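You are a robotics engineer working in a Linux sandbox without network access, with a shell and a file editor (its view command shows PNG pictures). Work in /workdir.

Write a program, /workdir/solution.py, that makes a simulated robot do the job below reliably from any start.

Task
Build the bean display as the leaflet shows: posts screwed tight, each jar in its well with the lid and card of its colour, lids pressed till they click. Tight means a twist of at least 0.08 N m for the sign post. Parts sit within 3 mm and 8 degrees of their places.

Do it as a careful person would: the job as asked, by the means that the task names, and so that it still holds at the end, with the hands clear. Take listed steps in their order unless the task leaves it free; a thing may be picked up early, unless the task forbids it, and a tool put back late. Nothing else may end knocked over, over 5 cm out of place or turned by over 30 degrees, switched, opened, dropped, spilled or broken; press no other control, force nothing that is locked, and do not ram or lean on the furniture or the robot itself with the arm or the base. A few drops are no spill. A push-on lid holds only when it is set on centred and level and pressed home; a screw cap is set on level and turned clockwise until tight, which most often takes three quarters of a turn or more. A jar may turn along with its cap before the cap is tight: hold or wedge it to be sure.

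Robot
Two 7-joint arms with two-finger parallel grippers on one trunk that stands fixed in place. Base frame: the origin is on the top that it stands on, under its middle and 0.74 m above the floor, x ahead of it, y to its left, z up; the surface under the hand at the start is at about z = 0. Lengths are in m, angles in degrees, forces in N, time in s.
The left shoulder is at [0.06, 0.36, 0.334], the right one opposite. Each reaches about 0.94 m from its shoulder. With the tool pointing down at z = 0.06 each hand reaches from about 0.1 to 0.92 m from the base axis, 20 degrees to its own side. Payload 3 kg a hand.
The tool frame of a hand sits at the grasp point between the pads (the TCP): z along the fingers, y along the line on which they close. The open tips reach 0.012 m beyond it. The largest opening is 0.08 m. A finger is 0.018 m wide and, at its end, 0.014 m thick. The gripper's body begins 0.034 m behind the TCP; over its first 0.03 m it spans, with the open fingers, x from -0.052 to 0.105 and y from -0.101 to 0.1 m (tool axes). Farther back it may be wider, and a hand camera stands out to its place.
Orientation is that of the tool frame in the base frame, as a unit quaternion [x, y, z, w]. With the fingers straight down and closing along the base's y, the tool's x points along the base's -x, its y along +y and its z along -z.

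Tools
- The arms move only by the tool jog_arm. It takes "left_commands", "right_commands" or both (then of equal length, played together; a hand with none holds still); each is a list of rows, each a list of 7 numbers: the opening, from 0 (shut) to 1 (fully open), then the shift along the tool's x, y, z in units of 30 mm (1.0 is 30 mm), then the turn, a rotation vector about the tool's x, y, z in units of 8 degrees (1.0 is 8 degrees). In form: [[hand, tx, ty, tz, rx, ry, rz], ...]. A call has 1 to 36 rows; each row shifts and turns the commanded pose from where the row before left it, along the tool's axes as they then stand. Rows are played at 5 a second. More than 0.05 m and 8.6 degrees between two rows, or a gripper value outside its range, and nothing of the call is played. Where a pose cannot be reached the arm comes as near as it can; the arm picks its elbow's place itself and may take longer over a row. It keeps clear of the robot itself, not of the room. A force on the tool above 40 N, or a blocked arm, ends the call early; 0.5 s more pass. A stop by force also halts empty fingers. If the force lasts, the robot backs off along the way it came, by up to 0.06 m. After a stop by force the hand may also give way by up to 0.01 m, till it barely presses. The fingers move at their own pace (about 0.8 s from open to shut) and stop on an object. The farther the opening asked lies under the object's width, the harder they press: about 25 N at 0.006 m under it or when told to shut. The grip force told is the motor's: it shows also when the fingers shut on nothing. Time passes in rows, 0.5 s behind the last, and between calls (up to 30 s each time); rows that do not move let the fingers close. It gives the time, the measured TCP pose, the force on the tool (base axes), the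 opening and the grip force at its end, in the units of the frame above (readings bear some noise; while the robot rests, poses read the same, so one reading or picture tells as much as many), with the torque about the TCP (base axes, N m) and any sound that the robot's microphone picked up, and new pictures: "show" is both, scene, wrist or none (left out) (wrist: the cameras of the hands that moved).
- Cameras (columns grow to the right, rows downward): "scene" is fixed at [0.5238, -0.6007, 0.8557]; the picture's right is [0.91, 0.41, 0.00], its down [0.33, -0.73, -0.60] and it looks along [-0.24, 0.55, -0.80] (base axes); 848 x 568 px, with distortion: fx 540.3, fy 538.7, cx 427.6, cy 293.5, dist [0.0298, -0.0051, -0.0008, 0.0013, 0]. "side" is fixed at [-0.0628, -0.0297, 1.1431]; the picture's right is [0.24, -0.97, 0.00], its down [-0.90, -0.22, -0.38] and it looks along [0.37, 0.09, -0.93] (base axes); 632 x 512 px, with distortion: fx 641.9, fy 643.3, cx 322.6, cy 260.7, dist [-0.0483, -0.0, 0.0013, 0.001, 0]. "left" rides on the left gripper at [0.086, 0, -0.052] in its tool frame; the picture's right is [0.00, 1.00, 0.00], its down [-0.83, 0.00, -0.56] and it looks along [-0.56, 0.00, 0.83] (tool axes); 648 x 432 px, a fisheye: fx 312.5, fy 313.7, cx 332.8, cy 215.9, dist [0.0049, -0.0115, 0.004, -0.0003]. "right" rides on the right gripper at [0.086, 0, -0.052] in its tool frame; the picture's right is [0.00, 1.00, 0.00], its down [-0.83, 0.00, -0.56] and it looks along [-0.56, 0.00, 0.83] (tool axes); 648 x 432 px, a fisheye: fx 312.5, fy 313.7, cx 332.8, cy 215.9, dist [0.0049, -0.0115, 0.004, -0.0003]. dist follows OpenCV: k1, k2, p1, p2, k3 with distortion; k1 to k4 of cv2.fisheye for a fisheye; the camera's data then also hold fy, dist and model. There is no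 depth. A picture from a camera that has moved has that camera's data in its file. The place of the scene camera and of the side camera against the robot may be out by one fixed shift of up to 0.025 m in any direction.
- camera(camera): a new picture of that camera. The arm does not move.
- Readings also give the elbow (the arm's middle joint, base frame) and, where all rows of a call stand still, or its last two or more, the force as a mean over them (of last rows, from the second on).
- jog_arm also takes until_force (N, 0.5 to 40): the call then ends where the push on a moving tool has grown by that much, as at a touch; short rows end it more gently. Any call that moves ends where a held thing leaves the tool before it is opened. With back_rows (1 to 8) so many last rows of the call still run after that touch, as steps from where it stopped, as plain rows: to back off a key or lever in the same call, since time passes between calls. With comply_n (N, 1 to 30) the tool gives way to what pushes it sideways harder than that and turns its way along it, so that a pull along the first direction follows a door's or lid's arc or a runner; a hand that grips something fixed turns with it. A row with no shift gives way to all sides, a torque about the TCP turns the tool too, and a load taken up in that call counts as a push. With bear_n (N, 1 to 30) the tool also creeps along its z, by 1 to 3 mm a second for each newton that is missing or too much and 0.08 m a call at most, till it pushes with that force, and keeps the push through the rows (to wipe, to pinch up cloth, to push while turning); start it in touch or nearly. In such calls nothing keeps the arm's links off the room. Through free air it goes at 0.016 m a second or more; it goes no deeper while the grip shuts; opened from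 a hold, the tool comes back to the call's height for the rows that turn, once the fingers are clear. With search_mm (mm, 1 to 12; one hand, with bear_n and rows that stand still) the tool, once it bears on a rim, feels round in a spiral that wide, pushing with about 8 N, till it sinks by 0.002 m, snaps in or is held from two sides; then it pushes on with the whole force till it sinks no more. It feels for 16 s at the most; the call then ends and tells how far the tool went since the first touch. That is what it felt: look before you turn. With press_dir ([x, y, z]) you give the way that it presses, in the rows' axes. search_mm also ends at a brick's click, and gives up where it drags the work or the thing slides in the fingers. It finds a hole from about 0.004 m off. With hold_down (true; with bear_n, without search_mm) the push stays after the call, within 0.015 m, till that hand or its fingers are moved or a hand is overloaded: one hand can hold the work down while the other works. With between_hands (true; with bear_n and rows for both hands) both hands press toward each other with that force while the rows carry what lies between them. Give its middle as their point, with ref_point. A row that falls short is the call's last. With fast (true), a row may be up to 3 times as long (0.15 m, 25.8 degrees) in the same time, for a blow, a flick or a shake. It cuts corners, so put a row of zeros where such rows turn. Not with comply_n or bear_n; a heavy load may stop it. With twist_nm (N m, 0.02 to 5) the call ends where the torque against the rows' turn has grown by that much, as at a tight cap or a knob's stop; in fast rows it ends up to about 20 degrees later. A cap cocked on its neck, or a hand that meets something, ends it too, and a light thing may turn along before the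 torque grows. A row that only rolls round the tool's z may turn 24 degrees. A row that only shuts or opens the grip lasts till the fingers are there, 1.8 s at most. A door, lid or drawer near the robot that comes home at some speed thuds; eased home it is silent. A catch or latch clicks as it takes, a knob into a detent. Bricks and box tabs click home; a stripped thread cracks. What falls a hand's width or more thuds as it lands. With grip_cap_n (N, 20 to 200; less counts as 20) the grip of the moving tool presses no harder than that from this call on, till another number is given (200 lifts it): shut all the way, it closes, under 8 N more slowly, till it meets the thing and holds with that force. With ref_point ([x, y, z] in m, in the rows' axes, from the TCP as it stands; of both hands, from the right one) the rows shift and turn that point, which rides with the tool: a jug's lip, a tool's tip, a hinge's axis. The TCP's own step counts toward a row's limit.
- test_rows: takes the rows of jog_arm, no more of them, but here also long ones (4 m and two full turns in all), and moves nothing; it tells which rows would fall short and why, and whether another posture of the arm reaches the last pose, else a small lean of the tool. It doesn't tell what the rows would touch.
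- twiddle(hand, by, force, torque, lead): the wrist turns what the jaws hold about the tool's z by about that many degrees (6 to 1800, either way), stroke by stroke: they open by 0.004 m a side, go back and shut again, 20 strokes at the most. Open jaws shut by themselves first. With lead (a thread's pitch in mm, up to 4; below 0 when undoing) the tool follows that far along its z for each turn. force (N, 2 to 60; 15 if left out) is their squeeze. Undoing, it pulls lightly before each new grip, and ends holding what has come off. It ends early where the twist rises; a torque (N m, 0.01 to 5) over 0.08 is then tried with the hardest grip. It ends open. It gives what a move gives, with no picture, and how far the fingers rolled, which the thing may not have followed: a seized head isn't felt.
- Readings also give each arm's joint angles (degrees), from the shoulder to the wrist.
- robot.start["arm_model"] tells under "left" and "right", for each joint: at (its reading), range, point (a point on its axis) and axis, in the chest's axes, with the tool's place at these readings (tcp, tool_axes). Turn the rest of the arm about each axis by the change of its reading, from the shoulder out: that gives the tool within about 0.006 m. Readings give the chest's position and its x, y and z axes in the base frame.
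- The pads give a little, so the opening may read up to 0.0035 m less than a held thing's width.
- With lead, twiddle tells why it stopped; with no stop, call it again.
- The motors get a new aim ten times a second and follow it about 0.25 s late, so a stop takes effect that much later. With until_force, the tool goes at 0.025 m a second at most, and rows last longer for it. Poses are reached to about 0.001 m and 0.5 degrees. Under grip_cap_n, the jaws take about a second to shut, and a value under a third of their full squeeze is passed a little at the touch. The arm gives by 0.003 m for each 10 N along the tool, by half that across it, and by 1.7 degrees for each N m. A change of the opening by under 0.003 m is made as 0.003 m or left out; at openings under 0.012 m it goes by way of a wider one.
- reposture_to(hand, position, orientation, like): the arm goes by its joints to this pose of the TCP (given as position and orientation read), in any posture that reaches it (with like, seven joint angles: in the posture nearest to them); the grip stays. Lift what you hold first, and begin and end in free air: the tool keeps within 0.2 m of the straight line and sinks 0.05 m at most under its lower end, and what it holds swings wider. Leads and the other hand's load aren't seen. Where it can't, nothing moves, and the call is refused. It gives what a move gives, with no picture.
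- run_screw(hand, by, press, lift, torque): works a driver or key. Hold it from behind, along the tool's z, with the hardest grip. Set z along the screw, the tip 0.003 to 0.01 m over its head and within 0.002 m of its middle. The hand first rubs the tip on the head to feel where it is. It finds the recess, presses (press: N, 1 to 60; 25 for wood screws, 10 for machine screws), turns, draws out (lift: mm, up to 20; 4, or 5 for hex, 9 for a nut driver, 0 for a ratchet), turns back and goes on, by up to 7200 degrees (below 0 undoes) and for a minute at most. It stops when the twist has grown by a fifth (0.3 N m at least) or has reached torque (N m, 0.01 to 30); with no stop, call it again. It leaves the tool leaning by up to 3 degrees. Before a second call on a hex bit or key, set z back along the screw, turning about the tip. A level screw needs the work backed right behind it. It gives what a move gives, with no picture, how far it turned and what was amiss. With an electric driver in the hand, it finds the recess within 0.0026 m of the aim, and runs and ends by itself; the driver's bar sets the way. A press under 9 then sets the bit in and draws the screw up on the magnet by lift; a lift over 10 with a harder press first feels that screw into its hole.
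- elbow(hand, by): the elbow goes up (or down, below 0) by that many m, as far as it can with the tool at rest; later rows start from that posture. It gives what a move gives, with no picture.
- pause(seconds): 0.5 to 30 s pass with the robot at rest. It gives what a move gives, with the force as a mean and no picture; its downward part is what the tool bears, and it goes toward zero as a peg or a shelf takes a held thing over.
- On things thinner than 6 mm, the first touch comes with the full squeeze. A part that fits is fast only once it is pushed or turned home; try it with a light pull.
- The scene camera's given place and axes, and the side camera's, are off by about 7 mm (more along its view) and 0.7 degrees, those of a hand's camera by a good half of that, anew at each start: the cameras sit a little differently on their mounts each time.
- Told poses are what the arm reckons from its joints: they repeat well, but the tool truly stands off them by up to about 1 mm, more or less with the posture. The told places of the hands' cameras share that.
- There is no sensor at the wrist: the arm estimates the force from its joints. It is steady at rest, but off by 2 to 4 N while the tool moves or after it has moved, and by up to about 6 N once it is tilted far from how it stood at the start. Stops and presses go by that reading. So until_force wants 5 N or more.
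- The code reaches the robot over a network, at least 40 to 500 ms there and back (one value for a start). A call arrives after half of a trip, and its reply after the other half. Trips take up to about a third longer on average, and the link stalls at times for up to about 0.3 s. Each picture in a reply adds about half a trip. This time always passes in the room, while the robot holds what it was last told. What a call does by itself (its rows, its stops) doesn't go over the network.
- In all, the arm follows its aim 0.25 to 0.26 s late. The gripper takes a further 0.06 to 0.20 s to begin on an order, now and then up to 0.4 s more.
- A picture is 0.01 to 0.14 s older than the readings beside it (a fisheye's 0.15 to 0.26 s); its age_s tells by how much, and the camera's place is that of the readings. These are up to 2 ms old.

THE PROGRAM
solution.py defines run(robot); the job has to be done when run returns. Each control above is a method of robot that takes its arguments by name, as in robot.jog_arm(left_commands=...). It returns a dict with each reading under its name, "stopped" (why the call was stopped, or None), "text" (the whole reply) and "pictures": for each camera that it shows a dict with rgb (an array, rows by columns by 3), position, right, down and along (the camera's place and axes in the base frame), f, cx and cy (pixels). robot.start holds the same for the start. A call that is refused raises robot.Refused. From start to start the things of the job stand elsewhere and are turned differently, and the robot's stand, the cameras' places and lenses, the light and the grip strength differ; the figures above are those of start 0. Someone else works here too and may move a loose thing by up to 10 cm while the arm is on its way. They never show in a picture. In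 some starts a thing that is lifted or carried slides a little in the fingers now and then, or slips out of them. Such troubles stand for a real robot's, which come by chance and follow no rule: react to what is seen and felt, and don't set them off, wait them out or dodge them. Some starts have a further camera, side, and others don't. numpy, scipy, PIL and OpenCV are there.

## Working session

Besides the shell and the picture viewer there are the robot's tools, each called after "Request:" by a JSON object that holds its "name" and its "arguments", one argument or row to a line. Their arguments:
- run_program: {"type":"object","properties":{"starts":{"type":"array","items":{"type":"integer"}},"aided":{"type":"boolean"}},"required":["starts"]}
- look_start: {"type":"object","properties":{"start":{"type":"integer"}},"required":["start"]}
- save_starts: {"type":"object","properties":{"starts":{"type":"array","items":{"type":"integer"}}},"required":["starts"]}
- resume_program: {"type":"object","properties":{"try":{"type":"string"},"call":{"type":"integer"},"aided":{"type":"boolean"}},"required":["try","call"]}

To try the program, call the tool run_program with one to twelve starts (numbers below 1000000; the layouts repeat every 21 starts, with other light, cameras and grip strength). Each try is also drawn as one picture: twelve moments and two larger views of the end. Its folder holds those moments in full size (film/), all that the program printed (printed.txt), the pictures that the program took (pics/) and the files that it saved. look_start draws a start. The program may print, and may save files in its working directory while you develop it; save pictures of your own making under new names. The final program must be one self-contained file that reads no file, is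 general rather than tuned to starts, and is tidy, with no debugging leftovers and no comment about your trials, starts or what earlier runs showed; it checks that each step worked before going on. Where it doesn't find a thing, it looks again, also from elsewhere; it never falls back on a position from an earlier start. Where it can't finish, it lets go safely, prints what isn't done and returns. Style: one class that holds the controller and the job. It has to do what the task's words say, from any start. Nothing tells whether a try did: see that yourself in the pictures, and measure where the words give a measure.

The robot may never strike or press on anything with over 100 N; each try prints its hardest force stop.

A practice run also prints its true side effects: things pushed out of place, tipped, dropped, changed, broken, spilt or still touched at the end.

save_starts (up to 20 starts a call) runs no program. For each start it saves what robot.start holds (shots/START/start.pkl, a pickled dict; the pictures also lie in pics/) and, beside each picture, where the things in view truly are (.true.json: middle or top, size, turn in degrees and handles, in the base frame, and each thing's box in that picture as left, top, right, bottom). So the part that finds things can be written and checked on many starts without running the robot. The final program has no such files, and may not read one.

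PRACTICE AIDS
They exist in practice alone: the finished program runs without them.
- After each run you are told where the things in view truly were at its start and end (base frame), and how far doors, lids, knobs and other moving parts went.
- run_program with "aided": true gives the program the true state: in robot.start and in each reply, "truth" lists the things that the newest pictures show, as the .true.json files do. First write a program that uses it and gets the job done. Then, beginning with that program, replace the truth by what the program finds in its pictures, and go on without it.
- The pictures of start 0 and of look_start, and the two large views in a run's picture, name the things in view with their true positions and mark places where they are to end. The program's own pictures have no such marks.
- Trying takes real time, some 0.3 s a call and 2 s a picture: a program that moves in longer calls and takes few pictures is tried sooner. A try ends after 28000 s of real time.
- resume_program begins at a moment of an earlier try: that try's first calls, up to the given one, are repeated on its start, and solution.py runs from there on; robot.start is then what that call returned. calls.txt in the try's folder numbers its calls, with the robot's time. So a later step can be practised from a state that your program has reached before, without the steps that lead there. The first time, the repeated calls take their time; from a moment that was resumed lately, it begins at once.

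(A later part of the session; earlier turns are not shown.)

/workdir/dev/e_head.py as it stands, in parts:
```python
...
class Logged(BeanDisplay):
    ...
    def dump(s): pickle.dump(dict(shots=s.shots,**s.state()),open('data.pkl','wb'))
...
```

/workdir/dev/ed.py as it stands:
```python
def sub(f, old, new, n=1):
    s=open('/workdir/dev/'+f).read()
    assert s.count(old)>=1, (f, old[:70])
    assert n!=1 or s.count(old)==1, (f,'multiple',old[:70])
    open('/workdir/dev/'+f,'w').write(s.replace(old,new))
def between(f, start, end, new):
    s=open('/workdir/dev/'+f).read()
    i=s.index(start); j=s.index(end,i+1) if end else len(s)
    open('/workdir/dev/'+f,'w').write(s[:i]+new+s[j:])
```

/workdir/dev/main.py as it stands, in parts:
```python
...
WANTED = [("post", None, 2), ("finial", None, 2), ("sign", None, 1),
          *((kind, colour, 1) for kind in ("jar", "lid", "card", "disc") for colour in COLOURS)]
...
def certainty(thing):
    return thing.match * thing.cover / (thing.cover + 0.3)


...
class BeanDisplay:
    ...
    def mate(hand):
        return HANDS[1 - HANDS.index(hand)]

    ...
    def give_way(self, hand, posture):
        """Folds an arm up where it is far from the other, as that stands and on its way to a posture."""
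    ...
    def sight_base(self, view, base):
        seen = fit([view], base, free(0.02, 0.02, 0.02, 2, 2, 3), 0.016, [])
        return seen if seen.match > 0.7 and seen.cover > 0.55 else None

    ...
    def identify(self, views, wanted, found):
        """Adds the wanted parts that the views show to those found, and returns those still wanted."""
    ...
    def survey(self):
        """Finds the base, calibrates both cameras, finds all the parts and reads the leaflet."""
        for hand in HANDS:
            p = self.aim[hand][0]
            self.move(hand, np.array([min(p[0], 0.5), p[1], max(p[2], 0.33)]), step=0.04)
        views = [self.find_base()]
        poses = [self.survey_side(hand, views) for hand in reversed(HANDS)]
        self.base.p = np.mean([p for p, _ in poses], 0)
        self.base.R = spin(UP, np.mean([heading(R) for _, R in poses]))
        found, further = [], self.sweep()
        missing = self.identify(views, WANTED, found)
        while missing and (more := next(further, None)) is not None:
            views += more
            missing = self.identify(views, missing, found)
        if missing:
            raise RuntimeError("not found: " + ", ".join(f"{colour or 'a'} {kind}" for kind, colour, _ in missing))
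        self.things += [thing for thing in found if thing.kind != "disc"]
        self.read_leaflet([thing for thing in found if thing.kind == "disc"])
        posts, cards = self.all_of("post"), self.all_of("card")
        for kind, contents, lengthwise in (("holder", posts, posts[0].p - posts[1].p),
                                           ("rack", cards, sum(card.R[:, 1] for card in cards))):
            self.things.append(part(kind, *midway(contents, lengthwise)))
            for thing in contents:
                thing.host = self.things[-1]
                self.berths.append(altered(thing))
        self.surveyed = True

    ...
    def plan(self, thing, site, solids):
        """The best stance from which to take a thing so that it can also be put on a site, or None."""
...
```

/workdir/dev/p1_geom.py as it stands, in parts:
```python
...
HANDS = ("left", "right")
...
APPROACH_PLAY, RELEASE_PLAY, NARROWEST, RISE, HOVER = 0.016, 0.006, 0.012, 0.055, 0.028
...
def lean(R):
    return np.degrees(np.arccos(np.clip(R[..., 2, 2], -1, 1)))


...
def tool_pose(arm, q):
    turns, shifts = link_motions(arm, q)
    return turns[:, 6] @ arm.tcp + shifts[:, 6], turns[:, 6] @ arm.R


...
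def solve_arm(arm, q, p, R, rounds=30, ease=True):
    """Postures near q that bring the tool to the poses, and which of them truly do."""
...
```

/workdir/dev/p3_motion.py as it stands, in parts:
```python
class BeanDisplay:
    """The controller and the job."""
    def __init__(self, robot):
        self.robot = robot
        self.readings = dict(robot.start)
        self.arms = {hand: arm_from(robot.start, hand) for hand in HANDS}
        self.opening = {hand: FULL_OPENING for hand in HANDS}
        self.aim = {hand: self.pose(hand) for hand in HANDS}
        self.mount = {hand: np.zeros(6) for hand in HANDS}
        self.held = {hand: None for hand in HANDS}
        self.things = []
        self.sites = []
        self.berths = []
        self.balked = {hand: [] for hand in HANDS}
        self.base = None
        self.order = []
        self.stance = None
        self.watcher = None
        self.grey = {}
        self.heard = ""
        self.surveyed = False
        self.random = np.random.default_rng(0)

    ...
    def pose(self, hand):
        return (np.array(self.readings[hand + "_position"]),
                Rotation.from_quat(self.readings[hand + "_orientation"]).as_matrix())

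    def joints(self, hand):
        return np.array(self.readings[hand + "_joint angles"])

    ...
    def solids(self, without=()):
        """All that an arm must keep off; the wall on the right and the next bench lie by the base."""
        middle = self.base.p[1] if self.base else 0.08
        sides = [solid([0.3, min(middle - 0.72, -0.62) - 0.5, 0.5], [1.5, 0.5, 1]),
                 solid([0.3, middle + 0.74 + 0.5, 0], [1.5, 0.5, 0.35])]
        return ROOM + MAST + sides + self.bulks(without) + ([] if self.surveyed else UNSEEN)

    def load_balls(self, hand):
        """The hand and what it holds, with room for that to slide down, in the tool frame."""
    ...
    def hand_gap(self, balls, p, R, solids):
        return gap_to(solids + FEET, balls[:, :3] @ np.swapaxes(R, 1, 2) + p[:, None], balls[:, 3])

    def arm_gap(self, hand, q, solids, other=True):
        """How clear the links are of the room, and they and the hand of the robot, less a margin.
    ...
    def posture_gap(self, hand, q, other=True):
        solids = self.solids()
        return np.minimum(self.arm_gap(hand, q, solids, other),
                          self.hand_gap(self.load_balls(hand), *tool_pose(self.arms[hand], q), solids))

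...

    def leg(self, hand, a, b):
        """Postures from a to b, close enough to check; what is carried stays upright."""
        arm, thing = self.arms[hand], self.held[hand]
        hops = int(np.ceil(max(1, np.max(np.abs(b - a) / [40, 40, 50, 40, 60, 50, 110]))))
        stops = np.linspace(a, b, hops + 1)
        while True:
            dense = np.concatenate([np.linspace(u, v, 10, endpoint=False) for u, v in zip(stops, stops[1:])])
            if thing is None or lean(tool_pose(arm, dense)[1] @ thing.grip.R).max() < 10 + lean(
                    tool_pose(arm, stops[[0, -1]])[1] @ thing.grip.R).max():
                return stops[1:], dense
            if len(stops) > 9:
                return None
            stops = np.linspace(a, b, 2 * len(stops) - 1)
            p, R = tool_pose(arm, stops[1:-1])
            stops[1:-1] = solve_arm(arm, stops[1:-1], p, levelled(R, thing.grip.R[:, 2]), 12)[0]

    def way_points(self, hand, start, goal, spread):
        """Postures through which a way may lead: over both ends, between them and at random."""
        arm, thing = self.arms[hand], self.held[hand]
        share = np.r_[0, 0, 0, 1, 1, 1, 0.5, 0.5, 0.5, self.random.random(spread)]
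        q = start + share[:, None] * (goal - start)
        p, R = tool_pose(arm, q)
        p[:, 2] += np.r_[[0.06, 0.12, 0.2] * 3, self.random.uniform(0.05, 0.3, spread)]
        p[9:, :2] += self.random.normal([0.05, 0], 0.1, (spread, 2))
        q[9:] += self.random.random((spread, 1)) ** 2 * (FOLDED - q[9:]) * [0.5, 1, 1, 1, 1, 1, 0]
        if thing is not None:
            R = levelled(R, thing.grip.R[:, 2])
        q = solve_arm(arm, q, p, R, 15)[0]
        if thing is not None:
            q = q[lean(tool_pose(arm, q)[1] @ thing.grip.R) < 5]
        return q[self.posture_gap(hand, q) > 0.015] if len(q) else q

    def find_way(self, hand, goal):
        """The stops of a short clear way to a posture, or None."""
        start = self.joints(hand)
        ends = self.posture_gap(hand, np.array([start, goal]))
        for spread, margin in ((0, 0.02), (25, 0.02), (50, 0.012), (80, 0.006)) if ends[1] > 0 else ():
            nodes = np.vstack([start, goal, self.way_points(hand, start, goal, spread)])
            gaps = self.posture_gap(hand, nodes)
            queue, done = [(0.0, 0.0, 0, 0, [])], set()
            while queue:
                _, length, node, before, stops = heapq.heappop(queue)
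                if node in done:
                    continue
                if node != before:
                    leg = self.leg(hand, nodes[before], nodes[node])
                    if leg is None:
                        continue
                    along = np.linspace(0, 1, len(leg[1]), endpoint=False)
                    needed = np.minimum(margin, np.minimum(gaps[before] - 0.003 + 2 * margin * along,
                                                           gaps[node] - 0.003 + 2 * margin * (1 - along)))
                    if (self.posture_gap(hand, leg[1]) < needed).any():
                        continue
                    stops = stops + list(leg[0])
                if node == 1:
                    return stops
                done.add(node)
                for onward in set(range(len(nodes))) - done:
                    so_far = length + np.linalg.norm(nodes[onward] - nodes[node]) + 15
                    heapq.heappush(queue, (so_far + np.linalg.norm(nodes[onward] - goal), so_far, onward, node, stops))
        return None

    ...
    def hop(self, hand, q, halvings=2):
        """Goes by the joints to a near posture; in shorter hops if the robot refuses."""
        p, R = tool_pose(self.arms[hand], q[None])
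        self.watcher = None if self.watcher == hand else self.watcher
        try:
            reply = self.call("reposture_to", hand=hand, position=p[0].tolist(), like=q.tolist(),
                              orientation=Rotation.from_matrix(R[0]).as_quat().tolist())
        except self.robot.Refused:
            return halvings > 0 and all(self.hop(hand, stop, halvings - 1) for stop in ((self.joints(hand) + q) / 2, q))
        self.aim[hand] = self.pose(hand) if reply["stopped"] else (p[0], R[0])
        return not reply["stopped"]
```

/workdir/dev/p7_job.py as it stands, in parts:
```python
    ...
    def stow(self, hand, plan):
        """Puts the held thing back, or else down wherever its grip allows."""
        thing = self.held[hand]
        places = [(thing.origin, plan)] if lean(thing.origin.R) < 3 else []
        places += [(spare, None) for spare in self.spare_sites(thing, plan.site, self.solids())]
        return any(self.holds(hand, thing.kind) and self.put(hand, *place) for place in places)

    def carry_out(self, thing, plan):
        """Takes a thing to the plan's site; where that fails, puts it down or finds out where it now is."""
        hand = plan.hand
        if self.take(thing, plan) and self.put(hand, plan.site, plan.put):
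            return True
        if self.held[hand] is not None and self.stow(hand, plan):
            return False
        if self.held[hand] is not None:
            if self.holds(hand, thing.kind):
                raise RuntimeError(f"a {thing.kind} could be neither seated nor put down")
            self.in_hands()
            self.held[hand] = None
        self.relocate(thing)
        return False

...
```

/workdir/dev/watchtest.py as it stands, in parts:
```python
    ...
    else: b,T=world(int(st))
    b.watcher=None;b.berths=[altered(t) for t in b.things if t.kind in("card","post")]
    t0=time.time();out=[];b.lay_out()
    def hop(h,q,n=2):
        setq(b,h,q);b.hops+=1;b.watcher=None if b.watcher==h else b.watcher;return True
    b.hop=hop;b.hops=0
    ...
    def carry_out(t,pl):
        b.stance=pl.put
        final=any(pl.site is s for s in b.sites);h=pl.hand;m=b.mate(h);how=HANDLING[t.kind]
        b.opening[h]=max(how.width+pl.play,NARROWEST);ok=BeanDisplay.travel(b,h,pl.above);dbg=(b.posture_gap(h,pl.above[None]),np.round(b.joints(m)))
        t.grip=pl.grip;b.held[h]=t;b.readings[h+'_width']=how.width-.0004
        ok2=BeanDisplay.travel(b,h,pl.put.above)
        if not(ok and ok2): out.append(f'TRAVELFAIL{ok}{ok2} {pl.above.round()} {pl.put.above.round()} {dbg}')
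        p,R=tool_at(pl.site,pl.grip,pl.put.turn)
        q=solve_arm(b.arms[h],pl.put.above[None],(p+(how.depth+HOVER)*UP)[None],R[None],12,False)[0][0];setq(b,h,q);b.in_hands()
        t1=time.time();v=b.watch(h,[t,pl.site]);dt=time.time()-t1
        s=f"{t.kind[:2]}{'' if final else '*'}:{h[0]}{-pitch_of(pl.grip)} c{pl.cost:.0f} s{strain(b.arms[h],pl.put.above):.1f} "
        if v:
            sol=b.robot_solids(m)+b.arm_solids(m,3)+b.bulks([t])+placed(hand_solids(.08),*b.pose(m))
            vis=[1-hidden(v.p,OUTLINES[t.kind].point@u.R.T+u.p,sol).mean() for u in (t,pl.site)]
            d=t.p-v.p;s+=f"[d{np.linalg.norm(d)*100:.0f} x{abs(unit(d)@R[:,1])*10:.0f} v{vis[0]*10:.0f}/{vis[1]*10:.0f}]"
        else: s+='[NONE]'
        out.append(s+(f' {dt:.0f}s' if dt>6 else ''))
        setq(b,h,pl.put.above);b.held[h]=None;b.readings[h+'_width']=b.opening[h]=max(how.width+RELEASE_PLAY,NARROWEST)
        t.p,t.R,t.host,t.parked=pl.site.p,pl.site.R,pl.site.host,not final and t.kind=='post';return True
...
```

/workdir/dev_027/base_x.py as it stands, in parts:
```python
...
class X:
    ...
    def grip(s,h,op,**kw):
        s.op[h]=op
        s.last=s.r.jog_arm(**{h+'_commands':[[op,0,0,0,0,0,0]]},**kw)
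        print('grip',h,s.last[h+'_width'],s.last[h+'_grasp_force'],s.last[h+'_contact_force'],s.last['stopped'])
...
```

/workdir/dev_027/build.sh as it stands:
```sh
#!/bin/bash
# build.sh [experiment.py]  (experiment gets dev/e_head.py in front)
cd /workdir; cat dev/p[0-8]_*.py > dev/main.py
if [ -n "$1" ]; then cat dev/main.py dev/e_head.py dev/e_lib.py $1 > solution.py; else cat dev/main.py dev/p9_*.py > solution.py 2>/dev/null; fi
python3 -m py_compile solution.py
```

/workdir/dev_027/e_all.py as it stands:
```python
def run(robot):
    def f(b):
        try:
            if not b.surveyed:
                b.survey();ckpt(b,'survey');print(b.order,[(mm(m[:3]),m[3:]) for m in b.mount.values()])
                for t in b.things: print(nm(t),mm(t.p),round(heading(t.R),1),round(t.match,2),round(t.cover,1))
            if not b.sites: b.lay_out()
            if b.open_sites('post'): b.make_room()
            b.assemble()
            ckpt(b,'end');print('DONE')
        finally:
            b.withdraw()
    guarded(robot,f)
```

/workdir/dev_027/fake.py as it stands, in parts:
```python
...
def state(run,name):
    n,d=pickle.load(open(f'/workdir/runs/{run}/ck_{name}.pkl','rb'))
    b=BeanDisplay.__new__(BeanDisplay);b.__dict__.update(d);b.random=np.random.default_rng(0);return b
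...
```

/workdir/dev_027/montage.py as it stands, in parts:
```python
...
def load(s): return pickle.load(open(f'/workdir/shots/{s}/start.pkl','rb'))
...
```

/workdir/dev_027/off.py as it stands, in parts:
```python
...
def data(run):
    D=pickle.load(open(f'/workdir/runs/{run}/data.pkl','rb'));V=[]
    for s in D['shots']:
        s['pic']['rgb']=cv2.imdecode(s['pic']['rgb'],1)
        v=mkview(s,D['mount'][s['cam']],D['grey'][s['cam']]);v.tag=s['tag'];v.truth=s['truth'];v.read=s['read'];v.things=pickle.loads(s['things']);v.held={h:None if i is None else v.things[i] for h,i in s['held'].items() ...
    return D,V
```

```bash
cd /workdir/dev && python3 - <<'E'
from ed import *
sub('p3_motion.py','''    def leg(self, hand, a, b):
        """Postures from a to b, close enough to check; what is carried stays upright."""''','''    def leg(self, hand, a, b, sway):
        """Postures from a to b, close enough to check; what is carried leans by no more than a sway."""''')
sub('p3_motion.py','.max() < 10 + lean(','.max() < sway + lean(')
sub('p3_motion.py','''        for spread, margin in ((0, 0.02), (25, 0.02), (50, 0.012), (80, 0.006)) if ends[1] > 0 else ():
''','''        for spread, margin in ((0, 0.02), (25, 0.02), (50, 0.012), (80, 0.006)) if ends[1] > 0 else ():
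            sway = 10 if margin == 0.02 or getattr(self.held[hand], "kind", None) == "jar" else 60
''')
sub('p3_motion.py','self.leg(hand, nodes[before], nodes[node])','self.leg(hand, nodes[before], nodes[node], sway)')
sub('p7_job.py','''        if self.held[hand] is not None and self.stow(hand, plan):
            return False''','''        if self.held[hand] is not None and self.stow(hand, plan):
            self.balked[hand].append(plan.above)
            return False''')
sub('watchtest.py',"        b.opening[h]=max(how.width+pl.play,NARROWEST);ok=","        q0={k:b.joints(k) for k in HANDS};b.opening[h]=max(how.width+pl.play,NARROWEST);ok=")
sub('watchtest.py',"        t.grip=pl.grip;","        if not ok: pickle.dump((q0,h,pl.above,{k:v for k,v in vars(b).items() if not callable(v)}),open(f'out/stuck_{st}.pkl','wb'))\n        t.grip=pl.grip;")
E
cd /workdir && dev/build.sh dev/e_all.py && cd dev && rm -f out/stuck*; (OMP_NUM_THREADS=1 timeout 550 python3 watchtest.py 027_start25 027_start27 027_start29 027_start32 027_start38 & OMP_NUM_THREADS=1 timeout 550 python3 watchtest.py 027_start39 027_start41 025_start21 025_start23 027_start26; wait) | sed 's/ s0\.[0-9]//g; s/ \[d[^]]*\]//g; s/ja:[^|]*c[0-9] | //g; s/li:[^|]*c[0-9] | //g'; ls out/stuck*
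```

```text
027_start25 [ 0.27 -0.14] 70 s 207 hops SLIDE base [19. 26.] | po:l0 c1 | po:l0 c1 | ca:r-42 c11 s1.6 | ca:r-15 c6 | ca:l15 c6 | ca:r30 c6 | si:r0 c5 | fi:r0 c2 | fi:l-15 c5
027_start39 [ 0.25 -0.07] 84 s 186 hops po:r0 c1 | po:l0 c2 | ca:l15 c6 | ca:l0 c5 9s | ca:l0 c5 | TRAVELFAILFalseTrue [-34.  -4.  12. 161.  29.  32.  43.] [ 68. -11.  -5. 163. -12.  41. -17.] (array([0.05]), array([ 40., -35.,   0.,  95.,   0.,  85.,   0.])) | ca:r15 c5 | si:r0 c5 | fi:r15 c4 | fi:l0 c2
027_start27 [ 0.27 -0.14] 79 s 190 hops SLIDE base [19. 26.] | po:l0 c1 | po:l0 c1 | ca:l30 c9 | TRAVELFAILFalseTrue [ -64.  -15.   29.  170.   35.   36. -152.] [ 22. -11.  51. 166.  63.  14. -77.] (array([0.05]), array([ 40., -20.,   0.,  70.,   0.,  85.,   0.])) | ca:r-15 c7 | ca:l15 c6 | ca:r30 c6 | si:r0 c6 | fi:r0 c2 | fi:l0 c2
027_start41 [0.25 0.03] 86 s 204 hops po:r0 c1 | po:r0 c1 | li:l-15 c6 s1.1 | ca:l-30 c7 | ca:l0 c5 | ca:l0 c5 8s | ca:l-15 c5 | si:l0 c5 | fi:l15 c4 | fi:l15 c4
027_start29 [ 0.26 -0.02] 81 s 182 hops po:r0 c1 | po:l0 c1 | ca:l0 c5 13s | ca:l0 c5 | ca:l15 c5 | ca:l-15 c5 | si:l0 c5 | fi:r0 c2 | fi:r15 c4
025_start21 [0.25 0.03] 70 s 192 hops po:r0 c1 | po:l0 c1 | ca:l15 c7 s1.4 | ca:l0 c5 8s | ca:l-15 c5 | ca:l15 c5 | si:l0 c5 | fi:r0 c3 | fi:r15 c4
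025_start23 [ 0.27 -0.14] 76 s 189 hops SLIDE base [19. 26.] | po:r0 c1 | po:l0 c1 | ca:l0 c6 | ca:r-15 c6 | ca:l15 c6 | ca:r30 c6 | si:r0 c5 | fi:r15 c4 | fi:l-15 c4
027_start32 [0.26 0.13] 98 s 201 hops fi*:r0 c4 | po:r-15 c4 | po:l0 c1 | ja:l42 c6 7s | ca:r-30 c6 | ca:r15 c5 | ca:r15 c5 | ca:r15 c5 | si:r0 c5 | fi:r0 c2 | fi:r15 c4
027_start26 [ 0.26 -0.14] 60 s 188 hops SLIDE base [ 6. 31.] | po:l0 c1 | po:l0 c1 | ca:r30 c6 | ca:r-15 c6 | ca:l0 c6 | ca:l15 c6 | si:l0 c5 | fi:l0 c2 | fi:l0 c3
027_start38 [ 0.26 -0.02] 70 s 190 hops po:r0 c1 | po:l0 c1 | ca:l-30 c7 | ca:l0 c5 | ca:l0 c5 | ca:l-15 c5 | si:l0 c5 | fi:r-15 c5 | fi:r15 c4
out/stuck_027_start27.pkl
out/stuck_027_start39.pkl
```

```bash
cd /workdir/dev && cat > t.py <<'E'
from fake import *
def setq(b,h,q):
    p,R=tool_pose(b.arms[h],np.array(q,float)[None]);b.readings[h+'_joint angles']=list(q);b.readings[h+'_position']=p[0];b.readings[h+'_orientation']=Rotation.from_matrix(R[0]).as_quat();b.aim[h]=(p[0],R[0])
for st in ('027_start27','027_start39'):
    q0,h,goal,d=pickle.load(open(f'out/stuck_{st}.pkl','rb'));b=BeanDisplay.__new__(BeanDisplay);b.__dict__.update(d)
    print(h,{k:v.round() for k,v in q0.items()},'now',{k:b.joints(k).round() for k in HANDS},goal.round())
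    q=np.linspace(b.joints(h),goal,12);arm=b.arms[h];sol=b.solids()
    print((tool_pose(arm,q)[0]*1000).round().astype(int).tolist())
    print('arm',b.arm_gap(h,q,sol)*1000,'hand',b.hand_gap(b.load_balls(h),*tool_pose(arm,q),sol)*1000)
    for sp in (0,25,50,80): print(len(b.way_points(h,b.joints(h),goal,sp)),end=' ')
    print([b.find_way(h,goal) is not None for _ in range(3)])
E
python3 t.py
```

```text
right {'left': array([  32.,   35.,   36.,  121.,  -57.,    6., -156.]), 'right': array([ 70.,  14.,  60., 164., -48.,  88., -77.])} now {'left': array([ 40., -20.,   0.,  70.,   0.,  85.,   0.]), 'right': array([ 70.,  14.,  60., 164., -48.,  88., -77.])} [ -64.  -15.   29.  170.   35.   36. -152.]
[[57, -180, 129], [91, -203, 122], [113, -224, 115], [127, -240, 108], [142, -250, 101], [162, -256, 96], [191, -266, 92], [226, -285, 90], [262, -321, 92], [291, -375, 97], [303, -445, 106], [289, -523, 118]]
arm [ 50.69  44.34 -21.7    5.33  52.    52.    52.    32.29  27.84  52.    52.    52.  ] hand [ 36.19  27.71  25.67  19.41  17.12  13.04  -2.8  -12.85 -23.85  20.45  42.31  54.61]
9 23 50 66 [False, False, False]
right {'left': array([ 75.,  18.,  -0., 127.,  -0.,  36., -16.]), 'right': array([ 67., -21.,  57., 167.,  -8.,  68.,  91.])} now {'left': array([ 40., -35.,   0.,  95.,   0.,  85.,   0.]), 'right': array([ 67., -21.,  57., 167.,  -8.,  68.,  91.])} [-34.  -4.  12. 161.  29.  32.  43.]
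[[31, -168, 151], [56, -156, 144], [86, -145, 138], [122, -138, 134], [165, -138, 131], [212, -148, 129], [261, -171, 127], [308, -208, 125], [349, -259, 124], [377, -323, 122], [390, -398, 120], [383, -478, 118]]
arm [ 29.53 -45.85  -9.18  22.68  52.    52.    52.    52.    52.    52.    52.    52.  ] hand [ 35.78   3.42   9.63  29.05  46.07  31.52  28.61 -12.86  28.37  41.41  60.    54.61]
7 26 41 67 [False, False, False]
```

```bash
cd /workdir/dev && python3 - <<'E'
from ed import *
sub('p3_motion.py','''"""Postures through which a way may lead: over both ends, between them and at random."""''','''"""Postures through which a way may lead: over both ends, between them, at random and the way the arm came."""''')
sub('p3_motion.py','''        q = solve_arm(arm, q, p, R, 15)[0]
        if thing is not None:
            q = q[lean(tool_pose(arm, q)[1] @ thing.grip.R) < 5]
        return q[self.posture_gap(hand, q) > 0.015] if len(q) else q
''','''        q = np.vstack([solve_arm(arm, q, p, R, 15)[0], *self.trail[hand][-10:]])
        upright = thing is None or lean(tool_pose(arm, q)[1] @ thing.grip.R) < 5
        return q[upright & (self.posture_gap(hand, q) > margin)]
''')
sub('p3_motion.py','def way_points(self, hand, start, goal, spread):','def way_points(self, hand, start, goal, spread, margin):')
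sub('p3_motion.py','self.way_points(hand, start, goal, spread)])','self.way_points(hand, start, goal, spread, margin)])')
sub('p3_motion.py','''        self.aim[hand] = self.pose(hand) if reply["stopped"] else (p[0], R[0])
''','''        self.aim[hand] = self.pose(hand) if reply["stopped"] else (p[0], R[0])
        self.trail[hand].append(self.joints(hand))
''')
sub('p3_motion.py','''        self.base = None
''','''        self.trail = {hand: [] for hand in HANDS}
        self.base = None
''')
sub('watchtest.py','setq(b,h,q);b.hops+=1;','setq(b,h,q);b.trail[h].append(q);b.hops+=1;')
sub('watchtest.py','    b.watcher=None;b.berths','    b.trail={h:[] for h in HANDS};b.watcher=None;b.berths')
E
cd /workdir && dev/build.sh dev/e_all.py && cd dev && rm -f out/stuck*; (OMP_NUM_THREADS=1 timeout 550 python3 watchtest.py 027_start27 027_start25 & OMP_NUM_THREADS=1 timeout 550 python3 watchtest.py 027_start39 027_start28; wait) | sed 's/ s0\.[0-9]//g; s/ \[d[^]]*\]//g; s/ja:[^|]*c[0-9] | //g; s/li:[^|]*c[0-9] | //g'; ls out/stuck*
```

```text
027_start27 [ 0.27 -0.14] 59 s 176 hops SLIDE base [19. 26.] | po:l0 c1 | po:l0 c1 | ca:l30 c9 | ca:r-15 c7 | ca:l15 c6 | ca:r30 c6 | si:r0 c6 | fi:r0 c2 | fi:l0 c2
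027_start39 [ 0.25 -0.07] 91 s 192 hops po:r0 c1 | po:l0 c2 | ca:l15 c5 | ca:r15 c5 | ca:l0 c5 | ca:l0 c5 | si:l0 c5 | fi:l0 c2 | fi:l-15 c4
027_start25 [ 0.27 -0.14] 97 s 208 hops SLIDE base [19. 26.] | po:l0 c1 | po:l0 c1 | ca:r-42 c11 s1.6 | ca:r-15 c6 | ca:l15 c6 | ca:r30 c6 | si:r0 c5 | fi:r0 c2 | fi:l-15 c5
027_start28 [ 0.26 -0.14] 87 s 183 hops SLIDE base [ 6. 31.] | po:l0 c1 | po:l0 c1 | TRAVELFAILFalseTrue [ 45.  29.  43. 125. -33.  38.  -9.] [ 61.   3.   0. 152.   0.  25. -44.] (array([-0.]), array([ 40., -20.,   0.,  70.,   0.,  85.,   0.])) | ca:r-42 c11 s1.6 | ca:r-30 c6 | ca:r0 c5 | ca:r15 c5 | si:r0 c5 | fi:r-30 c8 | fi:l0 c2
out/stuck_027_start28.pkl
```

```bash
cd /workdir/dev && python3 - <<'E'
from ed import *
sub('p7_job.py','''        for hand in HANDS:
            self.give_way(hand, self.joints(self.mate(hand)))''','''        for hand in 2 * HANDS:
            self.give_way(hand, self.joints(self.mate(hand)))''')
E
cd /workdir && dev/build.sh dev/e_all.py && python3 -m pyflakes dev/main.py 2>/dev/null | head; cd dev && cat > t.py <<'E'
from fake import *
# survey regression on stored pictures
for run in ('027_start32','027_start25','027_start30'):
    D,V=data(run);b=state(run,'survey');n=[i for i,v in enumerate(V) if len(v.things)<=1];V=[V[i] for i in n];t0=time.time()
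    old=b.things;b.things=[b.base];found=[];miss=b.identify(V,WANTED,found)
    e=[(t.kind,round(certainty(t),2),round(1000*min(np.linalg.norm(t.p-u.p) for u in old if u.kind==t.kind),1)) for t in found if t.kind!='disc']
    print(run,len(V),miss,round(time.time()-t0),'worst',sorted(e,key=lambda x:-x[2])[:3],sorted(e,key=lambda x:x[1])[:3],sum(b.sight_base(v,b.base) is not None for v in V))
E
python3 t.py
```

```text
027_start32 19 [] 10 worst [('post', np.float64(0.79), np.float64(0.0)), ('post', np.float64(0.67), np.float64(0.0)), ('finial', np.float64(0.87), np.float64(0.0))] [('post', np.float64(0.67), np.float64(0.0)), ('jar', np.float64(0.68), np.float64(0.0)), ('jar', np.float64(0.78), np.float64(0.0))] 16
027_start25 19 [] 9 worst [('post', np.float64(0.86), np.float64(0.1)), ('post', np.float64(0.71), np.float64(0.0)), ('finial', np.float64(0.94), np.float64(0.0))] [('post', np.float64(0.71), np.float64(0.0)), ('jar', np.float64(0.77), np.float64(0.0)), ('jar', np.float64(0.78), np.float64(0.0))] 17
027_start30 19 [] 9 worst [('lid', np.float64(0.87), np.float64(0.2)), ('post', np.float64(0.7), np.float64(0.1)), ('jar', np.float64(0.75), np.float64(0.1))] [('post', np.float64(0.7), np.float64(0.1)), ('jar', np.float64(0.71), np.float64(0.0)), ('jar', np.float64(0.74), np.float64(0.1))] 14
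```

Request:
{"name": "run_program", "arguments": {
  "starts": [24,41,25,39],
  "aided": true
}}

```text
start 24: the program ran to its end; ended at 1886 s after 849 calls; force stops 0; side effects: none; picture: runs/028_start24/film.png
truly, at the start (base frame, m): house blend jar middle [0.389, 0.049, 0.031], turned -150.0 degrees; house blend card middle [0.289, -0.499, 0.028], turned -96.0 degrees; highland coffee jar middle [0.178, 0.257, 0.031], turned 179.0 degrees; highland coffee card middle [0.297, -0.42, 0.028], turned -96.0 degrees; filter coffee jar middle [0.032, 0.211, 0.031], turned 51.0 degrees; filter coffee card middle [0.344, -0.505, 0.028], turned -96.0 degrees; valley coffee jar middle [0.008, 0.099, 0.031], turned 118.0 degrees; valley coffee card middle [0.352, -0.425, 0.028], turned -96.0 degrees; brass finial middle [0.094, -0.082, 0.013], turned -1.0 degrees; brass finial middle [0.281, 0.349, 0.013], turned -133.0 degrees; header sign middle [0.314, -0.123, 0.023], turned -91.0 degrees; jar lid middle [0.199, -0.506, 0.008], turned -163.0 degrees; jar lid middle [0.379, -0.038, 0.008], turned -160.0 degrees; jar lid middle [0.195, -0.382, 0.008], turned -24.0 degrees; jar lid middle [0.376, -0.329, 0.008], turned 12.0 degrees; sign post middle [0.262, 0.187, 0.09], turned -84.0 degrees
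truly, at the end (base frame, m): house blend jar middle [0.237, 0.004, 0.045], turned -109.0 degrees; house blend card middle [0.185, 0.009, 0.037], turned -94.0 degrees; highland coffee jar middle [0.231, -0.077, 0.045], turned -110.0 degrees; highland coffee card middle [0.181, -0.076, 0.037], turned 86.0 degrees; filter coffee jar middle [0.226, -0.163, 0.045], turned -179.0 degrees; filter coffee card middle [0.175, -0.159, 0.037], turned 86.0 degrees; valley coffee jar middle [0.221, -0.246, 0.045], turned 149.0 degrees; valley coffee card middle [0.169, -0.242, 0.037], turned -94.0 degrees; brass finial middle [0.258, -0.287, 0.181], turned 100.0 degrees; brass finial middle [0.279, 0.042, 0.181], turned 130.0 degrees; header sign middle [0.268, -0.123, 0.146], turned -93.0 degrees; jar lid middle [0.237, 0.004, 0.074], turned 120.0 degrees; jar lid middle [0.231, -0.077, 0.074], turned -179.0 degrees; jar lid middle [0.226, -0.163, 0.074], turned 0.0 degrees; jar lid middle [0.221, -0.246, 0.074], turned 82.0 degrees; sign post middle [0.279, 0.042, 0.1], turned -86.0 degrees
184 pics; 848 calls; cpu 212 clock 1886.2

start 41: the program ran to its end; ended at 699 s after 259 calls; force stops 0; side effects: show jar valley is still touched; picture: runs/028_start41/film.png
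truly, at the start (base frame, m): house blend jar middle [0.113, 0.159, 0.031], turned 83.0 degrees; house blend card middle [0.25, -0.345, 0.028], turned -96.0 degrees; highland coffee jar middle [0.306, 0.513, 0.031], turned -30.0 degrees; highland coffee card middle [0.258, -0.265, 0.028], turned -96.0 degrees; filter coffee jar middle [0.183, 0.292, 0.031], turned -20.0 degrees; filter coffee card middle [0.306, -0.35, 0.028], turned -96.0 degrees; valley coffee jar middle [0.263, 0.42, 0.031], turned 37.0 degrees; valley coffee card middle [0.314, -0.271, 0.028], turned -96.0 degrees; brass finial middle [0.405, 0.183, 0.013], turned -33.0 degrees; brass finial middle [0.427, -0.077, 0.013], turned -3.0 degrees; header sign middle [0.358, 0.03, 0.023], turned -90.0 degrees; jar lid middle [0.035, -0.202, 0.008], turned 139.0 degrees; jar lid middle [0.433, 0.089, 0.008], turned -132.0 degrees; jar lid middle [0.564, -0.309, 0.008], turned 176.0 degrees; jar lid middle [0.397, -0.234, 0.008], turned 130.0 degrees; sign post middle [0.377, 0.334, 0.09], turned -111.0 degrees
truly, at the end (base frame, m): house blend jar middle [0.113, 0.159, 0.031], turned 83.0 degrees; house blend card middle [0.25, -0.345, 0.028], turned -96.0 degrees; highland coffee jar middle [0.306, 0.513, 0.031], turned -30.0 degrees; highland coffee card middle [0.258, -0.265, 0.028], turned -96.0 degrees; filter coffee jar middle [0.258, -0.013, 0.045], turned 85.0 degrees; filter coffee card middle [0.306, -0.35, 0.028], turned -96.0 degrees; valley coffee jar middle [0.406, -0.36, 0.434], turned 104.0 degrees; valley coffee card middle [0.314, -0.271, 0.028], turned -96.0 degrees; brass finial middle [0.405, 0.183, 0.013], turned -33.0 degrees; brass finial middle [0.427, -0.077, 0.013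], turned -3.0 degrees; header sign middle [0.358, 0.03, 0.023], turned -90.0 degrees; jar lid middle [0.035, -0.202, 0.008], turned 139.0 degrees; jar lid middle [0.433, 0.089, 0.008], turned -132.0 degrees; jar lid middle [0.564, -0.309, 0.008], turned 176.0 degrees; jar lid middle [0.397, -0.234, 0.008], turned 130.0 degrees; sign post middle [0.299, -0.135, 0.1], turned -128.0 degrees
RuntimeError: a jar was lost
59 pics; 259 calls; cpu 55 clock 698.9

start 25: the program ran to its end; ended at 1258 s after 550 calls; force stops 1, the hardest at 43 N; side effects: none; picture: runs/028_start25/film.png
truly, at the start (base frame, m): house blend jar middle [0.388, 0.266, 0.031], turned -125.0 degrees; house blend card middle [0.279, -0.522, 0.028], turned -90.0 degrees; highland coffee jar middle [0.106, 0.063, 0.031], turned 131.0 degrees; highland coffee card middle [0.278, -0.442, 0.028], turned -90.0 degrees; filter coffee jar middle [0.071, 0.203, 0.031], turned 0.0 degrees; filter coffee card middle [0.335, -0.521, 0.028], turned -90.0 degrees; valley coffee jar middle [0.229, 0.081, 0.031], turned 61.0 degrees; valley coffee card middle [0.334, -0.441, 0.028], turned -90.0 degrees; brass finial middle [0.398, -0.398, 0.013], turned 176.0 degrees; brass finial middle [0.468, -0.003, 0.013], turned 31.0 degrees; header sign middle [0.358, -0.178, 0.023], turned -89.0 degrees; jar lid middle [0.127, -0.576, 0.008], turned -1.0 degrees; jar lid middle [0.458, -0.159, 0.008], turned -16.0 degrees; jar lid middle [0.462, -0.499, 0.008], turned 139.0 degrees; jar lid middle [0.438, -0.247, 0.008], turned -120.0 degrees; sign post middle [0.366, 0.115, 0.09], turned -74.0 degrees
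truly, at the end (base frame, m): house blend jar middle [0.264, -0.028, 0.045], turned -138.0 degrees; house blend card middle [0.213, -0.031, 0.037], turned -88.0 degrees; highland coffee jar middle [0.268, -0.111, 0.045], turned 162.0 degrees; highland coffee card middle [0.217, -0.114, 0.037], turned -87.0 degrees; filter coffee jar middle [0.271, -0.195, 0.045], turned 91.0 degrees; filter coffee card middle [0.22, -0.198, 0.037], turned 92.0 degrees; valley coffee jar middle [0.274, -0.281, 0.045], turned -86.0 degrees; valley coffee card middle [0.224, -0.282, 0.037], turned 92.0 degrees; brass finial middle [0.398, -0.398, 0.013], turned 176.0 degrees; brass finial middle [0.468, -0.003, 0.013], turned 31.0 degrees; header sign middle [0.358, -0.178, 0.023], turned -89.0 degrees; jar lid middle [0.264, -0.028, 0.074], turned -120.0 degrees; jar lid middle [0.268, -0.111, 0.074], turned -13.0 degrees; jar lid middle [0.271, -0.195, 0.074], turned 156.0 degrees; jar lid middle [0.274, -0.281, 0.074], turned -133.0 degrees; sign post middle [0.317, -0.317, 0.1], turned -161.0 degrees
RuntimeError: no way was found to seat each card
124 pics; 549 calls; cpu 119 clock 1257.7

start 39: the program ran to its end; ended at 1465 s after 590 calls; force stops 0; side effects: none; picture: runs/028_start39/film.png
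truly, at the start (base frame, m): house blend jar middle [0.14, 0.176, 0.031], turned -15.0 degrees; house blend card middle [0.328, -0.454, 0.028], turned -92.0 degrees; highland coffee jar middle [0.493, 0.327, 0.031], turned 127.0 degrees; highland coffee card middle [0.33, -0.374, 0.028], turned -92.0 degrees; filter coffee jar middle [0.451, 0.116, 0.031], turned -112.0 degrees; filter coffee card middle [0.384, -0.455, 0.028], turned -92.0 degrees; valley coffee jar middle [0.242, 0.32, 0.031], turned -136.0 degrees; valley coffee card middle [0.386, -0.375, 0.028], turned -92.0 degrees; brass finial middle [0.402, -0.168, 0.013], turned -47.0 degrees; brass finial middle [0.514, 0.182, 0.013], turned 161.0 degrees; header sign middle [0.358, -0.07, 0.023], turned -90.0 degrees; jar lid middle [0.468, -0.492, 0.008], turned 121.0 degrees; jar lid middle [0.459, -0.086, 0.008], turned 61.0 degrees; jar lid middle [0.094, -0.081, 0.008], turned 164.0 degrees; jar lid middle [0.415, -0.234, 0.008], turned 84.0 degrees; sign post middle [0.277, 0.234, 0.09], turned -56.0 degrees
truly, at the end (base frame, m): house blend jar middle [0.258, 0.059, 0.045], turned -75.0 degrees; house blend card middle [0.206, 0.06, 0.037], turned 90.0 degrees; highland coffee jar middle [0.256, -0.025, 0.045], turned 67.0 degrees; highland coffee card middle [0.207, -0.024, 0.037], turned -90.0 degrees; filter coffee jar middle [0.258, -0.108, 0.045], turned -126.0 degrees; filter coffee card middle [0.206, -0.108, 0.037], turned 90.0 degrees; valley coffee jar middle [0.256, -0.193, 0.045], turned 14.0 degrees; valley coffee card middle [0.206, -0.192, 0.037], turned -90.0 degrees; brass finial middle [0.298, -0.231, 0.181], turned -2.0 degrees; brass finial middle [0.298, 0.098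, 0.181], turned 145.0 degrees; header sign middle [0.297, -0.067, 0.146], turned -90.0 degrees; jar lid middle [0.258, 0.059, 0.074], turned -74.0 degrees; jar lid middle [0.256, -0.025, 0.074], turned 106.0 degrees; jar lid middle [0.258, -0.108, 0.074], turned -137.0 degrees; jar lid middle [0.256, -0.193, 0.074], turned -156.0 degrees; sign post middle [0.297, 0.099, 0.1], turned -72.0 degrees
142 pics; 590 calls; cpu 118 clock 1464.8
```

```bash
cd /workdir/runs; tail -32 028_start41/log.txt | cut -c1-210; echo ======; tail -42 028_start25/log.txt | cut -c1-200
```

```text
      #57 confirms yellow jar m0.04 c6.92 d[-0.3 -2.6  0. ] r[0. 0. 0.]
      #57 confirms yellow jar m0.00 c8.31 d[0. 0. 0.] r[0. 0. 0.]
      #57 confirms yellow jar m0.00 c6.93 d[0. 0. 0.] r[0. 0. 0.]
      #57 confirms yellow jar m0.00 c6.90 d[0. 0. 0.] r[0. 0. 0.]
      #58 confirms yellow jar m0.04 c6.96 d[-0.3 -2.6  0. ] r[0. 0. 0.]
      #58 confirms yellow jar m0.00 c8.74 d[0. 0. 0.] r[0. 0. 0.]
      #58 confirms yellow jar m0.00 c6.93 d[0. 0. 0.] r[0. 0. 0.]
      #58 confirms yellow jar m0.00 c6.90 d[0. 0. 0.] r[0. 0. 0.]
Traceback (most recent call last):
  File "solution.py", line 1901, in guarded
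    try: f(b)
         ~^^^
  File "solution.py", line 1914, in f
    b.assemble()
    ~~~~~~~~~~^^
  File "solution.py", line 1789, in assemble
    self.do_step(kind)
    ~~~~~~~~~~~~^^^^^^
  File "solution.py", line 1779, in do_step
    if (self.carry_out(thing, plan) and any(plan.site is site for site in sites)
        ~~~~~~~~~~~~~~^^^^^^^^^^^^^
  File "solution.py", line 1870, in carry_out
    r=super().carry_out(thing,plan,*a)
  File "solution.py", line 1739, in carry_out
    self.relocate(thing)
    ~~~~~~~~~~~~~^^^^^^^
  File "solution.py", line 1880, in relocate
    p=thing.p;print('   RELOCATE',nm(thing));super().relocate(thing);print('   FOUND',mm(thing.p-p),'lean',lean(thing.R).round(),round(thing.match,2))
                                             ~~~~~~~~~~~~~~~~^^^^^^^
  File "solution.py", line 1381, in relocate
    raise RuntimeError(f"a {thing.kind} was lost")
RuntimeError: a jar was lost
======
      #96 confirms yellow card m0.97 c1.00 d[ 0.1 -1.5  0. ] r[0.   0.   0.18]
      #98 take_aim v2 m0.95 c1.62 d[-0.1 -0.3  0.5] r0.1 lean0.2 TRUE[ 0.5  0.3 -0.4] t0
   [431] lower True off [ 0.1 -0.3  7.6] F [-2.   2.1 -1.8] w 0.0032
      #100 seen_in v2 m0.89 c1.18 d[ 0.1 -0.1 -0.4] r0.1 lean0.1 TRUE[ 0.4  0.1 -0.3] t0
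      #102 finish v2 m0.92 c1.67 d[-0.2  0.1 -3.1] r1.6 lean1.5 TRUE[ 0.6 -0.4  3.1] t0
-- ckpt 437 == red card [ 279.5 -522.1    5. ] -> [213.3 -29.9  14. ] right pitch -15 grip [ -0. -22.  44.] cost 6.6 t=1046 cpu=98
      #103 confirms red card m1.00 c1.00 d[-0.5  0.7  0. ] r[0.   0.   0.19]
      #105 take_aim v2 m0.77 c1.25 d[-0.2  0.   0.4] r0.2 lean0.1 TRUE[-0.1 -1.5 -0.2] t0
   [463] lower True off [-0.1  0.   7.3] F [-1.5 -1.8 -1.4] w 0.0035
      #107 seen_in v2 m0.82 c0.62 d[ 0.4 -0.8 -0.2] r0.3 lean0.2 TRUE[-0.6  0.2 -0.1] t0
      #109 finish v2 m0.94 c2.00 d[-0.2 -0.6  0. ] r0.4 lean0.3 TRUE[-0.5 -0.9 -0. ] t0
-- ckpt 469 == blue card [ 335.6 -521.4    5. ] -> [ 220.2 -197.4   14. ] right pitch 30 grip [ 0. 22. 44.] cost 6.1 t=1106 cpu=102
      #110 confirms blue card m0.99 c1.00 d[ 0.  -0.8  0. ] r[ 0.    0.   -0.04]
      #112 take_aim v2 m0.74 c1.25 d[-0.7  0.3 -0.6] r2.7 lean2.7 TRUE[ 0.3 -1.7  0.2] t0
   [494] jog_arm right stopped in row 4 (right hand): FORCE [ 220.2 -173.6   72.1] [-2.8  1.1 -1.1]
   [495] jog_arm right stopped in row 12 (right hand): it sank and bears again, or is held from two sides [ 218.3 -173.8   58.7] [-0.3  1.3 -1.1]
       {'clock': 1156.7, 'the right tool went since the first touch': [-0.0015, 0.0001, -0.0001], 'stops so far': '1, the hardest at 43 N'}
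   [497] bear 8 {'search_mm': 3} sank -13.4 went [ -1.9  -0.2 -13.4] F [-0.2  1.3 -1.1]
   [498] lower True off [-1.6  1.   6.5] F [-1.1  2.4 -2.2] w 0.0035
      #114 seen_in v2 m0.95 c0.82 d[ 0.3  0.2 -1.4] r0.6 lean0.5 TRUE[ 0.6 -1.9  1.9] t3
      #116 finish v2 m0.90 c1.42 d[-0.   0.2 -1.9] r1.0 lean0.9 TRUE[-0.5 -0.9  1.9] t0
-- ckpt 504 == green card [ 278.6 -441.8    5. ] -> [ 216.9 -113.4   14. ] left pitch 15 grip [ 0. 22. 44.] cost 5.7 t=1169 cpu=105
      #117 confirms green card m0.82 c1.00 d[-0.6  0.6  0. ] r[0.  0.  0.4]
      #119 take_aim v2 m0.73 c1.66 d[0.  0.  0.2] r0.1 lean0.1 TRUE[ 0.2 -0.3 -0.4] t0
   [536] lower True off [0.5 0.1 6.8] F [-2.3  1.7 -0.6] w 0.0035
      #121 seen_in v2 m0.75 c1.25 d[-0.2  0.   0.6] r0.1 lean0.1 TRUE[ 0.  -0.4 -0.4] t0
      #123 track_base base m0.62 c0.30 d[ 0.1 -0.2  0. ] r[ 0.    0.   -0.08]
      #123 finish v2 m0.81 c1.48 d[  0.3  -0.3 -18.7] r0.8 lean0.5 TRUE[-0.1  0.3 18.7] t0
   FINISH FALSE
Traceback (most recent call last):
  File "solution.py", line 1901, in guarded
    try: f(b)
         ~^^^
  File "solution.py", line 1914, in f
    b.assemble()
    ~~~~~~~~~~^^
  File "solution.py", line 1789, in assemble
    self.do_step(kind)
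    ~~~~~~~~~~~~^^^^^^
  File "solution.py", line 1783, in do_step
    raise RuntimeError(f"no way was found to seat each {kind}")
RuntimeError: no way was found to seat each card
```

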